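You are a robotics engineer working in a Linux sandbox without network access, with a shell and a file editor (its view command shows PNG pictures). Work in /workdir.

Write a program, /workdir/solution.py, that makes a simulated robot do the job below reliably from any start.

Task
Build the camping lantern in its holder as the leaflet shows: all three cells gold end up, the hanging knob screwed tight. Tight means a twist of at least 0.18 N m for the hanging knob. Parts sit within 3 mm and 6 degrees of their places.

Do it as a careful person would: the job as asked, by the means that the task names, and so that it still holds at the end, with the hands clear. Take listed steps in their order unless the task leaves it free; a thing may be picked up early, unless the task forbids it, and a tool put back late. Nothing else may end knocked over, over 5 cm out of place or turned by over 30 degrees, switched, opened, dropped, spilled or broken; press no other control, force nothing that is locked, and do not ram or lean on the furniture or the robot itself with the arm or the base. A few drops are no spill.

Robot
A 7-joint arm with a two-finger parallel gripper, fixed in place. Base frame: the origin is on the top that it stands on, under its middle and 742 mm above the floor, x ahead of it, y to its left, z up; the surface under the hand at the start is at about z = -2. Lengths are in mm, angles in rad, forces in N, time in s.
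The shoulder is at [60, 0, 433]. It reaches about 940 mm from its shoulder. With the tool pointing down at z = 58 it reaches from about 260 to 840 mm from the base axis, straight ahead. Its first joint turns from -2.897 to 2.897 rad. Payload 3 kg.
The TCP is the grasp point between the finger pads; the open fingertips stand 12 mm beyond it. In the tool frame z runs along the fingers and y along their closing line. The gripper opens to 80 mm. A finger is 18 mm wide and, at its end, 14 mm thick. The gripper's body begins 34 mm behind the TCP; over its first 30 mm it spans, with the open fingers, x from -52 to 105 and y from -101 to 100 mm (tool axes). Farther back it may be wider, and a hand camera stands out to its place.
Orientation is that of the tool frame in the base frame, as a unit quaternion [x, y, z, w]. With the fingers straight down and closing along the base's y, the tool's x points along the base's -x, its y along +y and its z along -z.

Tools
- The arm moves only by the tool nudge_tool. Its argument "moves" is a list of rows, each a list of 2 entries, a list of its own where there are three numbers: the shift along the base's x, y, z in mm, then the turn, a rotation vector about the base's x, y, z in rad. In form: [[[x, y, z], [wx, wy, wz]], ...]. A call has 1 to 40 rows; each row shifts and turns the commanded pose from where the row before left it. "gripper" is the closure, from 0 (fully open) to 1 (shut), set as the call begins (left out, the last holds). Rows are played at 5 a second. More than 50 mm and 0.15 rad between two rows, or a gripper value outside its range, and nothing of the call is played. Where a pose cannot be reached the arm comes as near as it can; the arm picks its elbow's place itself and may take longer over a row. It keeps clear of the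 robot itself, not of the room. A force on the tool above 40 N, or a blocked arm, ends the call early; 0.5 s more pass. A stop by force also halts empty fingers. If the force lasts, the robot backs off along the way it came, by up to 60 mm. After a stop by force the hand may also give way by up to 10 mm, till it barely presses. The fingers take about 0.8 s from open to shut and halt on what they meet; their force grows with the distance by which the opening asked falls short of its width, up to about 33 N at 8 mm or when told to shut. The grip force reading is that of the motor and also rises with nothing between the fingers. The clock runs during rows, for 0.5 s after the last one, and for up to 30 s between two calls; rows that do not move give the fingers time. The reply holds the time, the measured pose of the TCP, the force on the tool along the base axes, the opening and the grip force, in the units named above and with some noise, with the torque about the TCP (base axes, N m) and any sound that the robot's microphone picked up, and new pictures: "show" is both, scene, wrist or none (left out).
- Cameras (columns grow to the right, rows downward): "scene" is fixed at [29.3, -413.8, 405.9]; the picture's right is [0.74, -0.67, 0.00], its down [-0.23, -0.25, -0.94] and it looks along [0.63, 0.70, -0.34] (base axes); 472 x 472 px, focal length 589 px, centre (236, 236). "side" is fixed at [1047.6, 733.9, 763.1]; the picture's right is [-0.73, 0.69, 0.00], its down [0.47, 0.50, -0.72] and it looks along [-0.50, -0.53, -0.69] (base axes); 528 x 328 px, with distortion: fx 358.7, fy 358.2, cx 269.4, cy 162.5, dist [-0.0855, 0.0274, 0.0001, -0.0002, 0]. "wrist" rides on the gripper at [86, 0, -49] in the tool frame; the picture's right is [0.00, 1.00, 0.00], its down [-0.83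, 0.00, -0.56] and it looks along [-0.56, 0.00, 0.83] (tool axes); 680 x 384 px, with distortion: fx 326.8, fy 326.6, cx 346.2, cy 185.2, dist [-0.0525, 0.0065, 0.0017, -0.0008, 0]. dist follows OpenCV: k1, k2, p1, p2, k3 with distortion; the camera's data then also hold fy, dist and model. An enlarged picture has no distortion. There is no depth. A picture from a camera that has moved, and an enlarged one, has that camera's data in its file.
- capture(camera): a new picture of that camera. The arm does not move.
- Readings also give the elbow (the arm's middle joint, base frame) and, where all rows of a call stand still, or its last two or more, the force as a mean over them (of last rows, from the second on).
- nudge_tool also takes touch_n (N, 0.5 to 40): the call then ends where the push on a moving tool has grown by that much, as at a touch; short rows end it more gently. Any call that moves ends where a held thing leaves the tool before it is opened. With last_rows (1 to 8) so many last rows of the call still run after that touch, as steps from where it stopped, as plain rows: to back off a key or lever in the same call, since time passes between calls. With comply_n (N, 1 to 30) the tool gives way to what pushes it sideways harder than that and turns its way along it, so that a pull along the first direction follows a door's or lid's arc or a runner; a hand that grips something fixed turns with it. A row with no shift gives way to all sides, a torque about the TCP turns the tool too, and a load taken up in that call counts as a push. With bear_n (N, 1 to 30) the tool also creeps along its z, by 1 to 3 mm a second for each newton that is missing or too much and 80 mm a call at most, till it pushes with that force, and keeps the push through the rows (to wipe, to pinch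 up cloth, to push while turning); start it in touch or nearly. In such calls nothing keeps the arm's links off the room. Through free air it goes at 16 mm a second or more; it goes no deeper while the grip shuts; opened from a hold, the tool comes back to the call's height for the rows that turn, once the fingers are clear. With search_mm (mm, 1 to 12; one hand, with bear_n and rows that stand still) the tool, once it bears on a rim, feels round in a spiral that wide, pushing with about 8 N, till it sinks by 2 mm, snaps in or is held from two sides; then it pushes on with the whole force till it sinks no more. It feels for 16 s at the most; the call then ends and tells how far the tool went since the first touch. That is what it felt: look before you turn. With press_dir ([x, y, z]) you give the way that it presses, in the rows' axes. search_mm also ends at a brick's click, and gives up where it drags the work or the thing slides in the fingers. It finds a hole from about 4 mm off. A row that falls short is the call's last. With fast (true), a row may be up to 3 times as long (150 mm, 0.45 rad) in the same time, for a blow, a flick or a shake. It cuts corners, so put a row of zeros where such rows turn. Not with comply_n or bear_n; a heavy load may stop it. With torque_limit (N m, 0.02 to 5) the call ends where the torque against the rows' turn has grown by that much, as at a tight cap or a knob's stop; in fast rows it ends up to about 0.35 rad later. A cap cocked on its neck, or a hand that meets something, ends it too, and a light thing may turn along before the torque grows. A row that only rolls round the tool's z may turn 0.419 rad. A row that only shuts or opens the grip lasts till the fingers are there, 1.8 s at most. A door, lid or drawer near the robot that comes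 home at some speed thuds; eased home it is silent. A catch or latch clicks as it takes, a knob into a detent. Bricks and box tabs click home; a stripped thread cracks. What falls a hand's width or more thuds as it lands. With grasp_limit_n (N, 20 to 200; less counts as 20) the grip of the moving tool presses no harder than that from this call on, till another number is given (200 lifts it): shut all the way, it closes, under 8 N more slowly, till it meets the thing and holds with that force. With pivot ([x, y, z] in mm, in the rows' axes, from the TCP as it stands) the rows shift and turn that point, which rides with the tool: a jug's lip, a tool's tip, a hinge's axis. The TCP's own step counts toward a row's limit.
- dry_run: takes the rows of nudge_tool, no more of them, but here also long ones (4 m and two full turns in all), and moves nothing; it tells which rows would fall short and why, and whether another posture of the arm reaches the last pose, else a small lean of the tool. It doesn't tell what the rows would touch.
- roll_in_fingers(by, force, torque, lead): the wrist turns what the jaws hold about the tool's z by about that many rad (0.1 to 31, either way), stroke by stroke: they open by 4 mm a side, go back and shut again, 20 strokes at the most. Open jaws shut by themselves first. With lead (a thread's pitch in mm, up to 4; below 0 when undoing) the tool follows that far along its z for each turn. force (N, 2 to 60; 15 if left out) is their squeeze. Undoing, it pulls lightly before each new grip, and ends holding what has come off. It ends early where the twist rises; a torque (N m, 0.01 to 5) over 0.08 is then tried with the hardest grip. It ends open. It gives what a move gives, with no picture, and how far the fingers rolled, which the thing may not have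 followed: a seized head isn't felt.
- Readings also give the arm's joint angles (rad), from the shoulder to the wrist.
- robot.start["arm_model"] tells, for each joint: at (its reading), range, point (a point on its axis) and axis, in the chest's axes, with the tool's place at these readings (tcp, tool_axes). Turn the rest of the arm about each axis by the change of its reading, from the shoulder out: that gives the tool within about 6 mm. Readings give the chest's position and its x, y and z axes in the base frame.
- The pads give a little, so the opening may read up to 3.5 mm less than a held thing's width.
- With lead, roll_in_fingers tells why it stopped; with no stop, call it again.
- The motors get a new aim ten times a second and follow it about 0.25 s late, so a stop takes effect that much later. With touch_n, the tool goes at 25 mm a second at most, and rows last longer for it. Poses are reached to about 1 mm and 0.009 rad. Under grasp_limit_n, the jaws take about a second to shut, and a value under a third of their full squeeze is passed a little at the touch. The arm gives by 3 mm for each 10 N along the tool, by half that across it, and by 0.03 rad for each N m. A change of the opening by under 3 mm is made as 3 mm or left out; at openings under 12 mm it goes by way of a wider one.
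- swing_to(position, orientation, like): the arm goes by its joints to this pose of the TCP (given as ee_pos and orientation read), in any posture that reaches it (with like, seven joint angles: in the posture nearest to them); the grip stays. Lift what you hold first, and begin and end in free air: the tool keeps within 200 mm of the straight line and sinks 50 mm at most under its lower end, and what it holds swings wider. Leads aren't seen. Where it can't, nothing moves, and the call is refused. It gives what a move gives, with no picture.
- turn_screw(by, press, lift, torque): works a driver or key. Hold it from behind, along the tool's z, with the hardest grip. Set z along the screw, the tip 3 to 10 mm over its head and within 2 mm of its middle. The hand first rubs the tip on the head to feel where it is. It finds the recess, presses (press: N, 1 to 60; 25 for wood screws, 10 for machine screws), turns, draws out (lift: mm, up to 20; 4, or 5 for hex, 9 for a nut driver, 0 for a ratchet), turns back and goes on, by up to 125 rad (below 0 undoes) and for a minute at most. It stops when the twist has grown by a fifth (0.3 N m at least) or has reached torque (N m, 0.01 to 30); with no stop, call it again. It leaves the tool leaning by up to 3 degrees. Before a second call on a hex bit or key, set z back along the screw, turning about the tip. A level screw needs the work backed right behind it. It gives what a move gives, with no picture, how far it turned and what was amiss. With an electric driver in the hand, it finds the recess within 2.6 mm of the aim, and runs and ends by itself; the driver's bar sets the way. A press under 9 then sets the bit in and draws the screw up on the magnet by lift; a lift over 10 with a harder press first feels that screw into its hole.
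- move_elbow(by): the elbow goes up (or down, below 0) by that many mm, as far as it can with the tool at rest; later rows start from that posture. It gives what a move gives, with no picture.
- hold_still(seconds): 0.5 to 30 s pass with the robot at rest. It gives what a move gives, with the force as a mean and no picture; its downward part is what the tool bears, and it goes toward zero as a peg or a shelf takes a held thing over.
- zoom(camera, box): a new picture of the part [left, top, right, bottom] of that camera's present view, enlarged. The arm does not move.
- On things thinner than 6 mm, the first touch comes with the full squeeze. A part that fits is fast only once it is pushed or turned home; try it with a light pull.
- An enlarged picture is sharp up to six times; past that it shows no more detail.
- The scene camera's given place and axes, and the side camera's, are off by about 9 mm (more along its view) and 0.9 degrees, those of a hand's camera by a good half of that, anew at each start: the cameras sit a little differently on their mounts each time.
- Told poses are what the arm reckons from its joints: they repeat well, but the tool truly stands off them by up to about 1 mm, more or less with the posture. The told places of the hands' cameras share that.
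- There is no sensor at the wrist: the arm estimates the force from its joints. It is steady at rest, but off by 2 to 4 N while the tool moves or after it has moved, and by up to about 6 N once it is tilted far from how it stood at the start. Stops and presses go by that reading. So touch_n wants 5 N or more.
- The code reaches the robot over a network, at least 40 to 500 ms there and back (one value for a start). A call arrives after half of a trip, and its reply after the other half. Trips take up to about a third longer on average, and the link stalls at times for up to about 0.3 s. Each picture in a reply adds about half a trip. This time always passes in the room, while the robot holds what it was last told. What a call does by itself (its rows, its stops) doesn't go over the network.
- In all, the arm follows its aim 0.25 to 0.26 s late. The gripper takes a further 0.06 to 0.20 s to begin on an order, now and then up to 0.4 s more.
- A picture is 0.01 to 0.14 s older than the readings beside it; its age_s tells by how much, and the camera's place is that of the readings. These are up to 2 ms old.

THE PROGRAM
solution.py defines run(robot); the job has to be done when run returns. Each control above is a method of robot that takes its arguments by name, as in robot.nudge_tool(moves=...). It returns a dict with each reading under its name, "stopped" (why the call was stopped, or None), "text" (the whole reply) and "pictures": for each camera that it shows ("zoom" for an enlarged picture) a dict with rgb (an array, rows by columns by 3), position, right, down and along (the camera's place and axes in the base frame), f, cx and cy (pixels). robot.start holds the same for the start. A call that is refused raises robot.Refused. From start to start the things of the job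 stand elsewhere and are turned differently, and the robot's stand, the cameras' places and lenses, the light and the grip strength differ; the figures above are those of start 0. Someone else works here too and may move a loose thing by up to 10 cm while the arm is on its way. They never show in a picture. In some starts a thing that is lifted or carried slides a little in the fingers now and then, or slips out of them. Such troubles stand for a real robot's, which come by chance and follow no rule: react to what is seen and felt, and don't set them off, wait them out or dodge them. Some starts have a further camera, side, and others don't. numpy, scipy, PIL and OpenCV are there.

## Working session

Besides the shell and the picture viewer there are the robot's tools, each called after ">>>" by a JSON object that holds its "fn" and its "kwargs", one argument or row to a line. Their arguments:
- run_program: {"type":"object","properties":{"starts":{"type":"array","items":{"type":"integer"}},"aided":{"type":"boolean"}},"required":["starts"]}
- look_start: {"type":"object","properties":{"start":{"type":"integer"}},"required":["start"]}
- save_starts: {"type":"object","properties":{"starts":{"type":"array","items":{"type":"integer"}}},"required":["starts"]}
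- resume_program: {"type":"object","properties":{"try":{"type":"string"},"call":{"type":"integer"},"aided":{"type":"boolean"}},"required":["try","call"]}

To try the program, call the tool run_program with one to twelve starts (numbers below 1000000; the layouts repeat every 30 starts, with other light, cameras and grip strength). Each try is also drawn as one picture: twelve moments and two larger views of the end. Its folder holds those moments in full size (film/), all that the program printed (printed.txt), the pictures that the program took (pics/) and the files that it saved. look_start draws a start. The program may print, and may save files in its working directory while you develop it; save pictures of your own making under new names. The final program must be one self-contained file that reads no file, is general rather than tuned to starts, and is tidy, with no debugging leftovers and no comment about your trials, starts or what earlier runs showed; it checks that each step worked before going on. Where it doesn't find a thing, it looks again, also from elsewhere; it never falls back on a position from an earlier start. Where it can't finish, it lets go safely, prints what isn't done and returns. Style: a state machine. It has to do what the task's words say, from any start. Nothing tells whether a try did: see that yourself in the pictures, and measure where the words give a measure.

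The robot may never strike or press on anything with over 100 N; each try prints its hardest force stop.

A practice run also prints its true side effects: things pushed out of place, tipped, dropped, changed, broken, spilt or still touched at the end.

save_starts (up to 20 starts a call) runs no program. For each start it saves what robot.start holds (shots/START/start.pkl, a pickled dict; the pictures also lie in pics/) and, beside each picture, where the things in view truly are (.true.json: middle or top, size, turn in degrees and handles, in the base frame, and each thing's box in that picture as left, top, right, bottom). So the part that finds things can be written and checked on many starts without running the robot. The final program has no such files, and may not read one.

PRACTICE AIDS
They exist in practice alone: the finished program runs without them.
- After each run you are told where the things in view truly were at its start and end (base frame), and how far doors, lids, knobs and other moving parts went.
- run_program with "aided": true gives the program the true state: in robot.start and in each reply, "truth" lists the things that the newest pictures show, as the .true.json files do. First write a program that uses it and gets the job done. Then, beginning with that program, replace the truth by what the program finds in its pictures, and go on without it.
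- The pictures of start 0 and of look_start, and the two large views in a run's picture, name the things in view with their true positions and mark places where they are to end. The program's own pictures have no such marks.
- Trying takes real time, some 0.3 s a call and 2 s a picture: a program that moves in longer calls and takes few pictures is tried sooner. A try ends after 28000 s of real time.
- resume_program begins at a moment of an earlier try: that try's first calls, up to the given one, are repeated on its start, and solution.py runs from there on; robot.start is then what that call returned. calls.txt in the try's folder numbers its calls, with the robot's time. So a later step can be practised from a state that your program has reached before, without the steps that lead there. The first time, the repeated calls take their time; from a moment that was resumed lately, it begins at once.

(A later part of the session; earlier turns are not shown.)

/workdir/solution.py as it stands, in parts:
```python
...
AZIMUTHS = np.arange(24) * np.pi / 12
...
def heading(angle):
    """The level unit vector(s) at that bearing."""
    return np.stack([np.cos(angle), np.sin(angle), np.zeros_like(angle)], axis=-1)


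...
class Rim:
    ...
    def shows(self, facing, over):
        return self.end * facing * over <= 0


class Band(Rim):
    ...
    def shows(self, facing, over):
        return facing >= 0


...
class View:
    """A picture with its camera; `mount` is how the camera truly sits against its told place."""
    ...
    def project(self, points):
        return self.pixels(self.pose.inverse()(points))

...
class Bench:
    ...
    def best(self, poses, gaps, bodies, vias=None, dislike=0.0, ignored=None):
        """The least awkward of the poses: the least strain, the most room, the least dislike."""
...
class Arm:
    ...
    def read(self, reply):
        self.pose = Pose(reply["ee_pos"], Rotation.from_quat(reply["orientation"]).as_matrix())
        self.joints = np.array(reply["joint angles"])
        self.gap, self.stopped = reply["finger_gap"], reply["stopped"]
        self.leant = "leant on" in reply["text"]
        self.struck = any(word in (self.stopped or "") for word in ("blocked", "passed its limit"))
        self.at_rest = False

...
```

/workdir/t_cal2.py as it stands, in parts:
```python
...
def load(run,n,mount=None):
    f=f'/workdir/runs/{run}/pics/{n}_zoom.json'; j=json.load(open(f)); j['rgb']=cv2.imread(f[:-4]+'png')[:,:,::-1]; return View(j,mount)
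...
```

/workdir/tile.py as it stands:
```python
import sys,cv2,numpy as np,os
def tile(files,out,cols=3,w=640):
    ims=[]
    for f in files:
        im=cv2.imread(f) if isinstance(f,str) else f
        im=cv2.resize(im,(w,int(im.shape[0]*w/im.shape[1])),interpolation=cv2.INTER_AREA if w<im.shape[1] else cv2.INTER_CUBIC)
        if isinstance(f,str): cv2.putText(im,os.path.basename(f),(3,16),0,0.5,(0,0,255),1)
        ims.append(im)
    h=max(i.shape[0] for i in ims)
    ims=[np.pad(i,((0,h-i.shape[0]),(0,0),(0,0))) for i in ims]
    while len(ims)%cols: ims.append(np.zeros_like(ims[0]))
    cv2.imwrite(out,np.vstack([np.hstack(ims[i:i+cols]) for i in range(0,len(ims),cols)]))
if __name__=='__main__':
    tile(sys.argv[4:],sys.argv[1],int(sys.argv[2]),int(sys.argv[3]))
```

View /workdir/runs/069_start172/film.png

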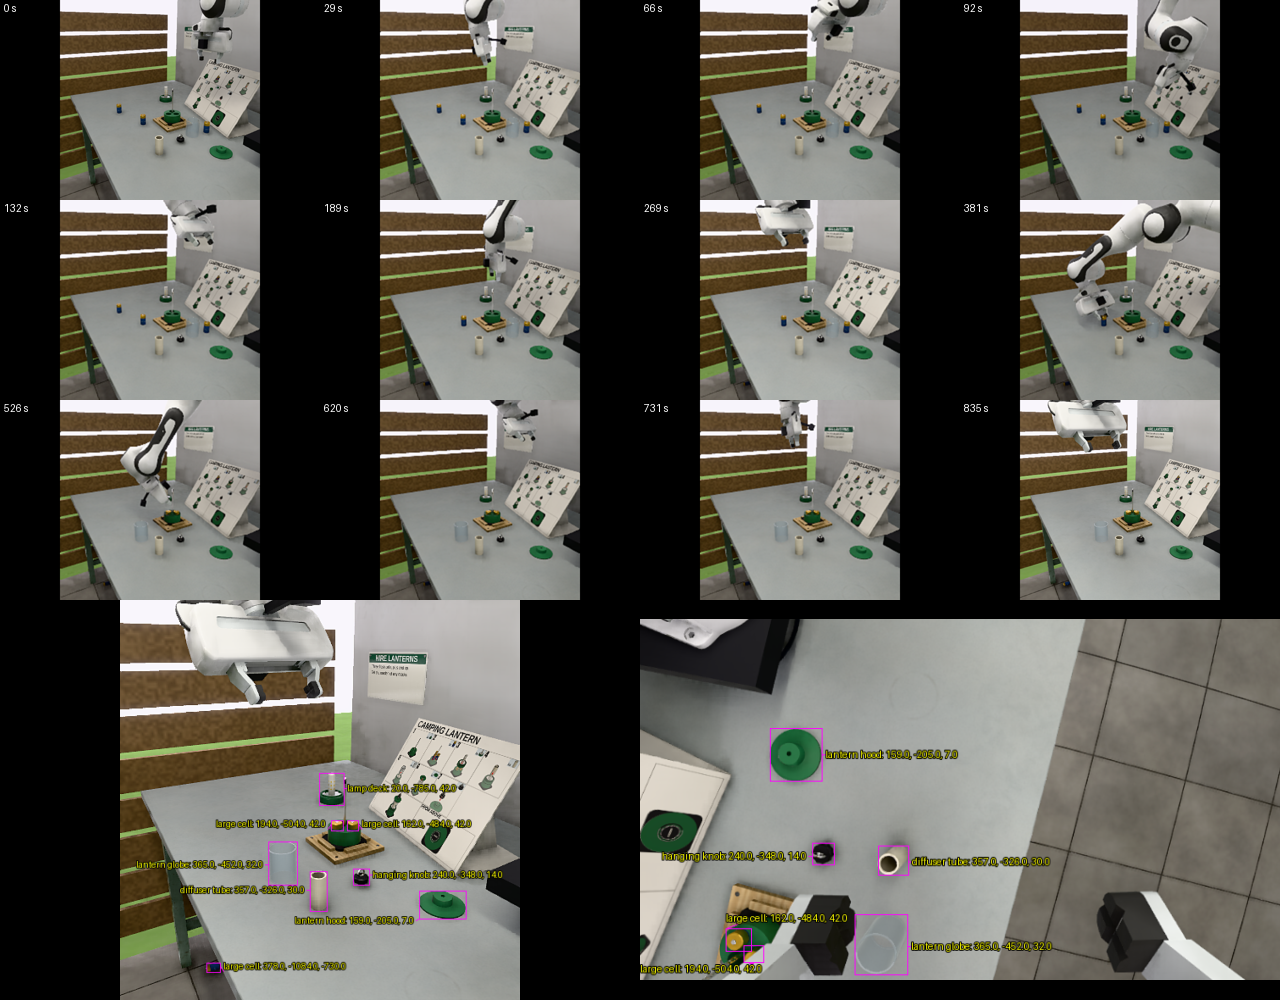

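View /workdir/runs/069_start179/film.png

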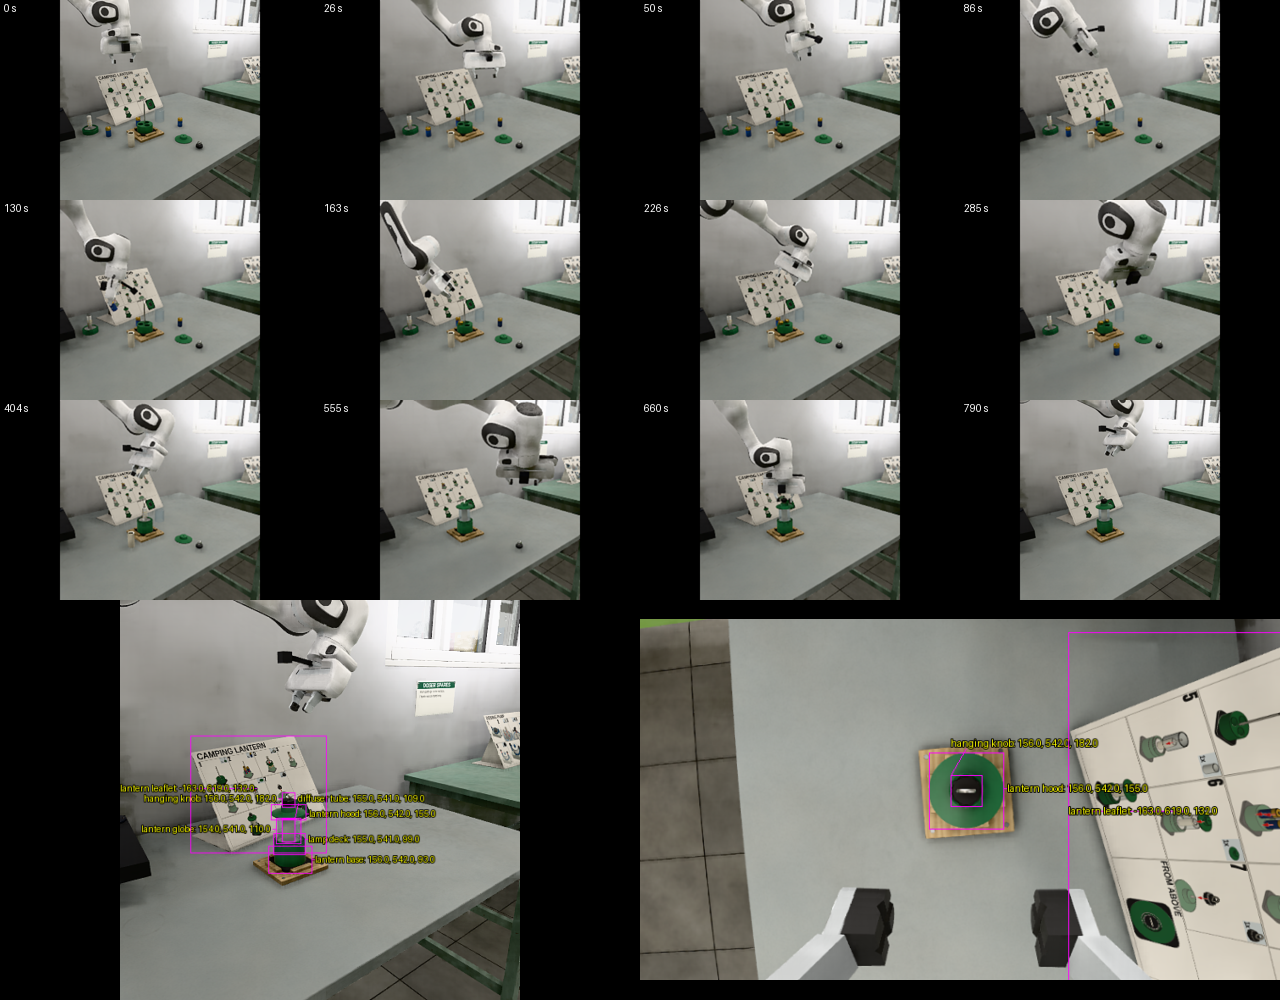

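```bash
cd /workdir; cat t_roll.py | head -40
```

```text
import glob,re,numpy as np
num=lambda s:np.array([float(x) for x in s.split()])
for f in sorted(glob.glob('runs/0[23]*/log.txt')):
    r=int(f[5:8])
    if r in (25,26) or r<22: continue
    pend=None;kind=None;prev=None
    for l in open(f):
        if l.startswith('DROPPED'): pend=None;break
        m=re.match(r'GRIP ([a-z ]+) \[',l)
        if m: kind=m[1]
        m=re.match(r'   #\d+ (\w+).* t(\d+) \[([^\]]*)\]',l)
        if m:
            if 'held thing left' in l: pend=(m[1],num(m[3]),kind,prev)
            prev=num(m[3])
        m=re.match(r'FOUND ([a-z ]+) \[([^\]]*)\] ([\d.]+)',l)
        if m and pend and m[1]==pend[2]:
            p=num(m[2]); print(f[5:-8],pend[0],pend[2],'z%.0f'%pend[1][2],'moved %.0f'%np.hypot(*(pend[1]-pend[3])[:2]),'-> dist %.0f'%np.hypot(*(p-pend[1])[:2]),'tilt',m[3]); pend=None
    if pend: print(f[5:-8],pend[0],pend[2],'z%.0f'%pend[1][2],'NOT FOUND')
```

>>> {"fn": "run_program", "kwargs": {
  "starts": [180,181,182,183,184,185,186,187,188,189,190,191]
}}

```text
start 180: the program ran to its end; ended at 713 s after 347 calls; force stops 0; side effects: none; picture: runs/070_start180/film.png
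truly, at the start (base frame, mm): large cell middle [621.0, 69.0, 24.0], turned 2.0 degrees; large cell middle [273.0, 168.0, 24.0], turned -11.0 degrees; large cell middle [288.0, 315.0, 24.0], turned 173.0 degrees; lamp deck middle [189.0, 262.0, 44.0], turned 79.0 degrees; diffuser tube middle [626.0, 370.0, 33.0], turned 105.0 degrees; lantern globe middle [454.0, 374.0, 34.0], turned -58.0 degrees; lantern hood middle [759.0, 328.0, 9.0], turned -66.0 degrees; hanging knob middle [712.0, 87.0, 16.0], turned 96.0 degrees; lantern base middle [472.0, 239.0, 93.0], turned -5.0 degrees
truly, at the end (base frame, mm): large cell middle [471.0, 218.0, 44.0], turned 5.0 degrees; large cell middle [491.0, 249.0, 44.0], turned 39.0 degrees; large cell middle [455.0, 250.0, 44.0], turned -98.0 degrees; lamp deck middle [472.0, 239.0, 98.0], turned 49.0 degrees; diffuser tube middle [472.0, 239.0, 109.0], turned 105.0 degrees; lantern globe middle [472.0, 239.0, 110.0], turned -72.0 degrees; lantern hood middle [472.0, 239.0, 155.0], turned -60.0 degrees; hanging knob middle [472.0, 239.0, 182.0], turned 74.0 degrees; lantern base middle [472.0, 239.0, 93.0], turned -3.0 degrees; lantern leaflet middle [413.0, 572.0, 132.0], turned -12.0 degrees
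The lantern is built.

start 181: the program ran to its end; ended at 718 s after 353 calls; force stops 0; side effects: none; picture: runs/070_start181/film.png
truly, at the start (base frame, mm): large cell middle [632.0, 253.0, 18.0], turned -58.0 degrees; large cell middle [622.0, 53.0, 18.0], turned -33.0 degrees; large cell middle [675.0, 43.0, 18.0], turned -165.0 degrees; lamp deck middle [820.0, 171.0, 38.0], turned 81.0 degrees; diffuser tube middle [552.0, 48.0, 26.0], turned -33.0 degrees; lantern globe middle [495.0, 266.0, 28.0], turned -128.0 degrees; lantern hood middle [230.0, 268.0, 3.0], turned -18.0 degrees; hanging knob middle [382.0, 235.0, 10.0], turned -47.0 degrees; lantern leaflet middle [467.0, -156.0, 125.0], turned 169.0 degrees; lantern base middle [529.0, 135.0, 86.0], turned 179.0 degrees
truly, at the end (base frame, mm): large cell middle [510.0, 125.0, 38.0], turned 176.0 degrees; large cell middle [547.0, 124.0, 38.0], turned -46.0 degrees; large cell middle [529.0, 157.0, 38.0], turned -82.0 degrees; lamp deck middle [529.0, 136.0, 92.0], turned 81.0 degrees; diffuser tube middle [528.0, 136.0, 102.0], turned -14.0 degrees; lantern globe middle [529.0, 135.0, 103.0], turned -142.0 degrees; lantern hood middle [529.0, 135.0, 148.0], turned -62.0 degrees; hanging knob middle [529.0, 135.0, 175.0], turned -94.0 degrees; lantern base middle [529.0, 135.0, 86.0], turned 180.0 degrees; lantern leaflet middle [467.0, -156.0, 125.0], turned 169.0 degrees
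The lantern is built.

start 182: the program ran to its end; ended at 767 s after 352 calls; force stops 0; side effects: none; picture: runs/070_start182/film.png
truly, at the start (base frame, mm): large cell middle [621.0, 344.0, 23.0], turned 60.0 degrees; large cell middle [767.0, 289.0, 23.0], turned 22.0 degrees; large cell middle [636.0, 286.0, 23.0], turned -148.0 degrees; lamp deck middle [703.0, 477.0, 43.0], turned 46.0 degrees; diffuser tube middle [583.0, 404.0, 31.0], turned -18.0 degrees; lantern globe middle [496.0, 150.0, 33.0], turned 127.0 degrees; lantern hood middle [310.0, 208.0, 8.0], turned 161.0 degrees; hanging knob middle [337.0, 382.0, 15.0], turned 170.0 degrees; lantern base middle [461.0, 298.0, 91.0], turned -175.0 degrees; lantern leaflet middle [584.0, -10.0, 130.0], turned -173.0 degrees
truly, at the end (base frame, mm): large cell middle [481.0, 289.0, 43.0], turned 75.0 degrees; large cell middle [445.0, 285.0, 43.0], turned -3.0 degrees; large cell middle [459.0, 318.0, 43.0], turned -14.0 degrees; lamp deck middle [462.0, 298.0, 97.0], turned -57.0 degrees; diffuser tube middle [462.0, 298.0, 107.0], turned -18.0 degrees; lantern globe middle [462.0, 298.0, 108.0], turned 143.0 degrees; lantern hood middle [461.0, 298.0, 153.0], turned 163.0 degrees; hanging knob middle [461.0, 298.0, 180.0], turned 121.0 degrees; lantern base middle [461.0, 298.0, 91.0], turned -174.0 degrees; lantern leaflet middle [584.0, -10.0, 130.0], turned -173.0 degrees
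The lantern is built.

start 183: the program ran to its end; ended at 892 s after 371 calls; force stops 0; side effects: none; picture: runs/070_start183/film.png
truly, at the start (base frame, mm): large cell middle [544.0, 86.0, 21.0], turned -95.0 degrees; large cell middle [337.0, 177.0, 21.0], turned -60.0 degrees; large cell middle [443.0, 272.0, 21.0], turned -149.0 degrees; lamp deck middle [343.0, 449.0, 41.0], turned 85.0 degrees; diffuser tube middle [653.0, 56.0, 29.0], turned -111.0 degrees; lantern globe middle [345.0, 297.0, 31.0], turned 58.0 degrees; lantern hood middle [717.0, 317.0, 6.0], turned 110.0 degrees; hanging knob middle [808.0, 81.0, 13.0], turned -104.0 degrees; lantern base middle [557.0, 225.0, 89.0], turned -2.0 degrees; lantern leaflet middle [644.0, 497.0, 128.0], turned -3.0 degrees
truly, at the end (base frame, mm): large cell middle [557.0, 205.0, 41.0], turned -46.0 degrees; large cell middle [540.0, 238.0, 41.0], turned 121.0 degrees; large cell middle [577.0, 236.0, 41.0], turned -93.0 degrees; lamp deck middle [558.0, 226.0, 95.0], turned 56.0 degrees; diffuser tube middle [558.0, 227.0, 105.0], turned -97.0 degrees; lantern globe middle [559.0, 226.0, 106.0], turned 30.0 degrees; lantern hood middle [557.0, 226.0, 151.0], turned 114.0 degrees; hanging knob middle [558.0, 226.0, 178.0], turned -115.0 degrees; lantern base middle [558.0, 226.0, 89.0], turned -2.0 degrees; lantern leaflet middle [644.0, 497.0, 128.0], turned -3.0 degrees
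The lantern is built.

start 184: the program ran to its end; ended at 830 s after 378 calls; force stops 0; side effects: none; picture: runs/070_start184/film.png
truly, at the start (base frame, mm): large cell middle [496.0, 345.0, 23.0], turned 111.0 degrees; large cell middle [569.0, 406.0, 23.0], turned 80.0 degrees; large cell middle [723.0, 287.0, 23.0], turned -159.0 degrees; lamp deck middle [769.0, 389.0, 43.0], turned -64.0 degrees; diffuser tube middle [799.0, 202.0, 31.0], turned -12.0 degrees; lantern globe middle [482.0, 77.0, 33.0], turned 100.0 degrees; lantern hood middle [358.0, -78.0, 8.0], turned -44.0 degrees; hanging knob middle [433.0, 222.0, 15.0], turned 97.0 degrees; lantern base middle [583.0, 182.0, 91.0], turned -137.0 degrees
truly, at the end (base frame, mm): large cell middle [578.0, 162.0, 43.0], turned -9.0 degrees; large cell middle [569.0, 198.0, 43.0], turned -111.0 degrees; large cell middle [604.0, 187.0, 43.0], turned -116.0 degrees; lamp deck middle [584.0, 183.0, 97.0], turned -168.0 degrees; diffuser tube middle [584.0, 182.0, 107.0], turned -10.0 degrees; lantern globe middle [584.0, 182.0, 109.0], turned 116.0 degrees; lantern hood middle [583.0, 182.0, 154.0], turned -14.0 degrees; hanging knob middle [583.0, 182.0, 181.0], turned 48.0 degrees; lantern base middle [583.0, 182.0, 91.0], turned -137.0 degrees; lantern leaflet middle [822.0, -20.0, 131.0], turned -133.0 degrees
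grip: the cell is no longer where it was
The lantern is built.

start 185: the program ran to its end; ended at 703 s after 377 calls; force stops 0; side effects: none; picture: runs/070_start185/film.png
truly, at the start (base frame, mm): large cell middle [610.0, -145.0, 25.0], turned -52.0 degrees; large cell middle [521.0, -362.0, 25.0], turned 85.0 degrees; large cell middle [640.0, -310.0, 25.0], turned -125.0 degrees; lamp deck middle [713.0, -431.0, 45.0], turned -102.0 degrees; diffuser tube middle [619.0, 23.0, 33.0], turned -147.0 degrees; lantern globe middle [421.0, 109.0, 35.0], turned 1.0 degrees; lantern hood middle [439.0, -307.0, 10.0], turned 136.0 degrees; hanging knob middle [419.0, -19.0, 17.0], turned 86.0 degrees; lantern leaflet middle [376.0, -478.0, 132.0], turned 134.0 degrees; lantern base middle [526.0, -209.0, 93.0], turned 137.0 degrees
truly, at the end (base frame, mm): large cell middle [505.0, -205.0, 45.0], turned 131.0 degrees; large cell middle [540.0, -193.0, 45.0], turned 140.0 degrees; large cell middle [532.0, -229.0, 45.0], turned -112.0 degrees; lamp deck middle [526.0, -209.0, 99.0], turned -85.0 degrees; diffuser tube middle [526.0, -209.0, 109.0], turned -176.0 degrees; lantern globe middle [525.0, -209.0, 111.0], turned -43.0 degrees; lantern hood middle [525.0, -209.0, 156.0], turned 152.0 degrees; hanging knob middle [526.0, -209.0, 183.0], turned 35.0 degrees; lantern base middle [526.0, -209.0, 93.0], turned 138.0 degrees; lantern leaflet middle [376.0, -478.0, 132.0], turned 134.0 degrees
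grip: the cell is no longer where it was
The lantern is built.

start 186: the program ran to its end; ended at 780 s after 397 calls; force stops 0; side effects: none; picture: runs/070_start186/film.png
truly, at the start (base frame, mm): large cell middle [601.0, 166.0, 17.0], turned -54.0 degrees; large cell middle [250.0, -1.0, 17.0], turned 79.0 degrees; large cell middle [369.0, 245.0, 17.0], turned 131.0 degrees; lamp deck middle [546.0, 69.0, 37.0], turned 7.0 degrees; diffuser tube middle [397.0, 334.0, 25.0], turned 7.0 degrees; lantern globe middle [630.0, 363.0, 27.0], turned -48.0 degrees; lantern hood middle [681.0, 481.0, 2.0], turned 53.0 degrees; hanging knob middle [537.0, 425.0, 9.0], turned 136.0 degrees; lantern base middle [484.0, 291.0, 85.0], turned 50.0 degrees; lantern leaflet middle [236.0, 453.0, 124.0], turned 52.0 degrees
truly, at the end (base frame, mm): large cell middle [464.0, 284.0, 37.0], turned 108.0 degrees; large cell middle [488.0, 312.0, 37.0], turned 129.0 degrees; large cell middle [499.0, 277.0, 37.0], turned 166.0 degrees; lamp deck middle [484.0, 292.0, 91.0], turned 37.0 degrees; diffuser tube middle [484.0, 291.0, 101.0], turned -8.0 degrees; lantern globe middle [484.0, 291.0, 103.0], turned -49.0 degrees; lantern hood middle [484.0, 291.0, 148.0], turned 128.0 degrees; hanging knob middle [484.0, 291.0, 175.0], turned 139.0 degrees; lantern base middle [484.0, 291.0, 85.0], turned 49.0 degrees; lantern leaflet middle [236.0, 453.0, 124.0], turned 52.0 degrees
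grip: the globe is no longer where it was
The lantern is built.

start 187: the simulator could not run this start; take another

start 188: the program ran to its end; ended at 816 s after 345 calls; force stops 0; side effects: none; picture: runs/070_start188/film.png
truly, at the start (base frame, mm): large cell middle [251.0, 624.0, 23.0], turned 18.0 degrees; large cell middle [512.0, 550.0, 23.0], turned 131.0 degrees; large cell middle [470.0, 403.0, 23.0], turned -174.0 degrees; lamp deck middle [305.0, 742.0, 43.0], turned 150.0 degrees; diffuser tube middle [195.0, 611.0, 31.0], turned -144.0 degrees; lantern globe middle [354.0, 318.0, 33.0], turned -154.0 degrees; lantern hood middle [209.0, 372.0, 8.0], turned -66.0 degrees; hanging knob middle [173.0, 538.0, 15.0], turned -70.0 degrees; lantern base middle [328.0, 463.0, 91.0], turned -142.0 degrees
truly, at the end (base frame, mm): large cell middle [349.0, 467.0, 43.0], turned 43.0 degrees; large cell middle [321.0, 443.0, 43.0], turned 59.0 degrees; large cell middle [314.0, 479.0, 43.0], turned -135.0 degrees; lamp deck middle [328.0, 463.0, 97.0], turned 136.0 degrees; diffuser tube middle [327.0, 463.0, 107.0], turned -157.0 degrees; lantern globe middle [327.0, 463.0, 109.0], turned -121.0 degrees; lantern hood middle [328.0, 462.0, 154.0], turned -78.0 degrees; hanging knob middle [328.0, 463.0, 181.0], turned -120.0 degrees; lantern base middle [328.0, 463.0, 91.0], turned -141.0 degrees
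The lantern is built.

start 189: the program ran to its end; ended at 925 s after 429 calls; force stops 0; side effects: none; picture: runs/070_start189/film.png
truly, at the start (base frame, mm): large cell middle [80.0, 612.0, 22.0], turned 117.0 degrees; large cell middle [134.0, 807.0, 22.0], turned -54.0 degrees; large cell middle [124.0, 655.0, 22.0], turned 108.0 degrees; lamp deck middle [193.0, 727.0, 42.0], turned 12.0 degrees; diffuser tube middle [326.0, 446.0, 31.0], turned -133.0 degrees; lantern globe middle [115.0, 351.0, 32.0], turned -163.0 degrees; lantern hood middle [243.0, 321.0, 7.0], turned 74.0 degrees; hanging knob middle [49.0, 555.0, 14.0], turned 163.0 degrees; lantern leaflet middle [514.0, 531.0, 130.0], turned -85.0 degrees
truly, at the end (base frame, mm): large cell middle [172.0, 533.0, 42.0], turned -167.0 degrees; large cell middle [201.0, 555.0, 42.0], turned 94.0 degrees; large cell middle [205.0, 519.0, 42.0], turned -141.0 degrees; lamp deck middle [192.0, 536.0, 96.0], turned 8.0 degrees; diffuser tube middle [191.0, 537.0, 106.0], turned -118.0 degrees; lantern globe middle [192.0, 537.0, 108.0], turned -162.0 degrees; lantern hood middle [192.0, 536.0, 153.0], turned 90.0 degrees; hanging knob middle [192.0, 536.0, 180.0], turned 116.0 degrees; lantern base middle [192.0, 536.0, 91.0], turned -83.0 degrees
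grip: the cell is no longer where it was
The lantern is built.

start 190: the program ran to its end; ended at 927 s after 473 calls; force stops 0; side effects: none; picture: runs/070_start190/film.png
truly, at the start (base frame, mm): large cell middle [560.0, 193.0, 17.0], turned -12.0 degrees; large cell middle [155.0, 192.0, 17.0], turned 41.0 degrees; large cell middle [491.0, 394.0, 17.0], turned -29.0 degrees; lamp deck middle [269.0, 191.0, 38.0], turned 153.0 degrees; diffuser tube middle [691.0, 126.0, 26.0], turned -89.0 degrees; lantern globe middle [477.0, 151.0, 27.0], turned 132.0 degrees; lantern hood middle [593.0, 514.0, 2.0], turned -44.0 degrees; hanging knob middle [721.0, 322.0, 9.0], turned -177.0 degrees; lantern leaflet middle [319.0, 566.0, 125.0], turned 33.0 degrees; lantern base middle [466.0, 276.0, 86.0], turned 41.0 degrees
truly, at the end (base frame, mm): large cell middle [445.0, 271.0, 37.0], turned 168.0 degrees; large cell middle [480.0, 260.0, 37.0], turned -13.0 degrees; large cell middle [472.0, 296.0, 37.0], turned -52.0 degrees; lamp deck middle [466.0, 276.0, 92.0], turned -84.0 degrees; diffuser tube middle [466.0, 276.0, 102.0], turned -74.0 degrees; lantern globe middle [466.0, 276.0, 103.0], turned 145.0 degrees; lantern hood middle [465.0, 276.0, 148.0], turned -57.0 degrees; hanging knob middle [466.0, 276.0, 175.0], turned 146.0 degrees; lantern base middle [466.0, 276.0, 86.0], turned 42.0 degrees; lantern leaflet middle [319.0, 566.0, 125.0], turned 33.0 degrees
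grip: the way up ended early (stopped in row 5: the held thing left the tool; the commanded pose is now the measured one)
grip: the way up ended early (stopped in row 7: the held thing left the tool; the commanded pose is now the measured one)
The lantern is built.

start 191: the simulator could not run this start; take another
```

```bash
cd /workdir; cmp solution.py /tmp/final_v6.py && echo same; cat > t_gold.py <<'EOF'
exec(open('lib.py').read())
R={'069_start170':(595,229,84),'070_start180':(472,239,93),'070_start181':(529,135,86),'070_start182':(461,298,91),'070_start183':(558,226,89),'070_start184':(583,182,91),'070_start185':(526,-209,93),'070_start186':(484,291,85),'070_start188':(328,463,91),'070_start189':(192,536,91),'070_start190':(466,276,86)}
out=[]
for r,b in R.items():
    top=np.array([b[0],b[1],b[2]-26.]); best=(0,None)
    g=top+np.vstack([k*heading(AZIMUTHS) for k in(14,21,28)])
    for f in sorted(glob.glob(f'runs/{r}/pics/*_zoom.json')):
        j=json.load(open(f)); im=cv2.imread(f[:-4]+'png'); j['rgb']=im[:,:,::-1]; v=View(j)
        ring=v.project(top+42*heading(AZIMUTHS))
        if not v.shows(ring).all(): continue
        uv=v.project(g).astype(int); c=im[uv[:,1],uv[:,0]].astype(float); s=((c[:,2]-c[:,0])>0.55*c[:,2]+10).mean()
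        if s>best[0]:
            lo=np.maximum(ring.min(0)-12,0).astype(int); hi=(ring.max(0)+12).astype(int); best=(s,cv2.resize(im[lo[1]:hi[1],lo[0]:hi[0]],(170,170),interpolation=cv2.INTER_CUBIC))
    im=best[1]; cv2.putText(im,r[-3:],(2,14),0,.5,(0,0,255),2); out.append(im)
out.append(out[0]*0); cv2.imwrite('/tmp/gold.png',np.vstack([np.hstack(out[:6]),np.hstack(out[6:])]))
EOF
python3 t_gold.py
```

```text
same
```

View /tmp/gold.png

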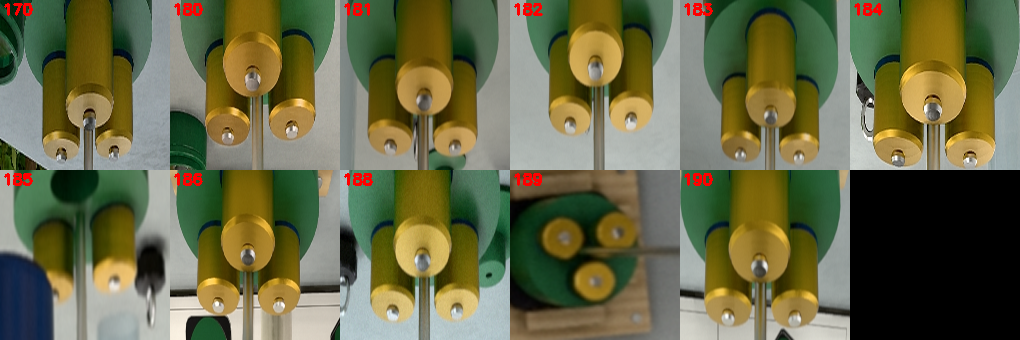

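```bash
cd /workdir; python3 - <<'EOF'
exec(open('lib.py').read())
top=np.array([526,-209,67.]); g=top+np.vstack([k*heading(AZIMUTHS) for k in(14,21,28)]); out=[]
for f in sorted(glob.glob('runs/070_start185/pics/*_zoom.json')):
    j=json.load(open(f)); im=cv2.imread(f[:-4]+'png'); j['rgb']=im[:,:,::-1]; v=View(j); ring=v.project(top+42*heading(AZIMUTHS))
    if not v.shows(v.project(g)).all(): continue
    uv=v.project(g).astype(int); c=im[uv[:,1],uv[:,0]].astype(float)
    if ((c[:,2]-c[:,0])>70).mean()>.3:
        lo=np.maximum(ring.min(0)-12,0).astype(int); hi=(ring.max(0)+12).astype(int); out.append(cv2.resize(im[lo[1]:hi[1],lo[0]:hi[0]],(170,170)))
cv2.imwrite('/tmp/gold.png',np.hstack(out[-3:]))
EOF
```

```text
(no output)
```

View /tmp/gold.png

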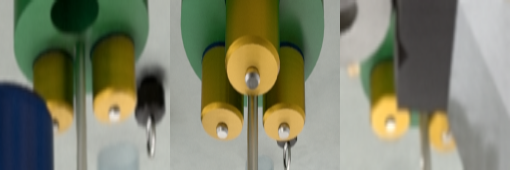

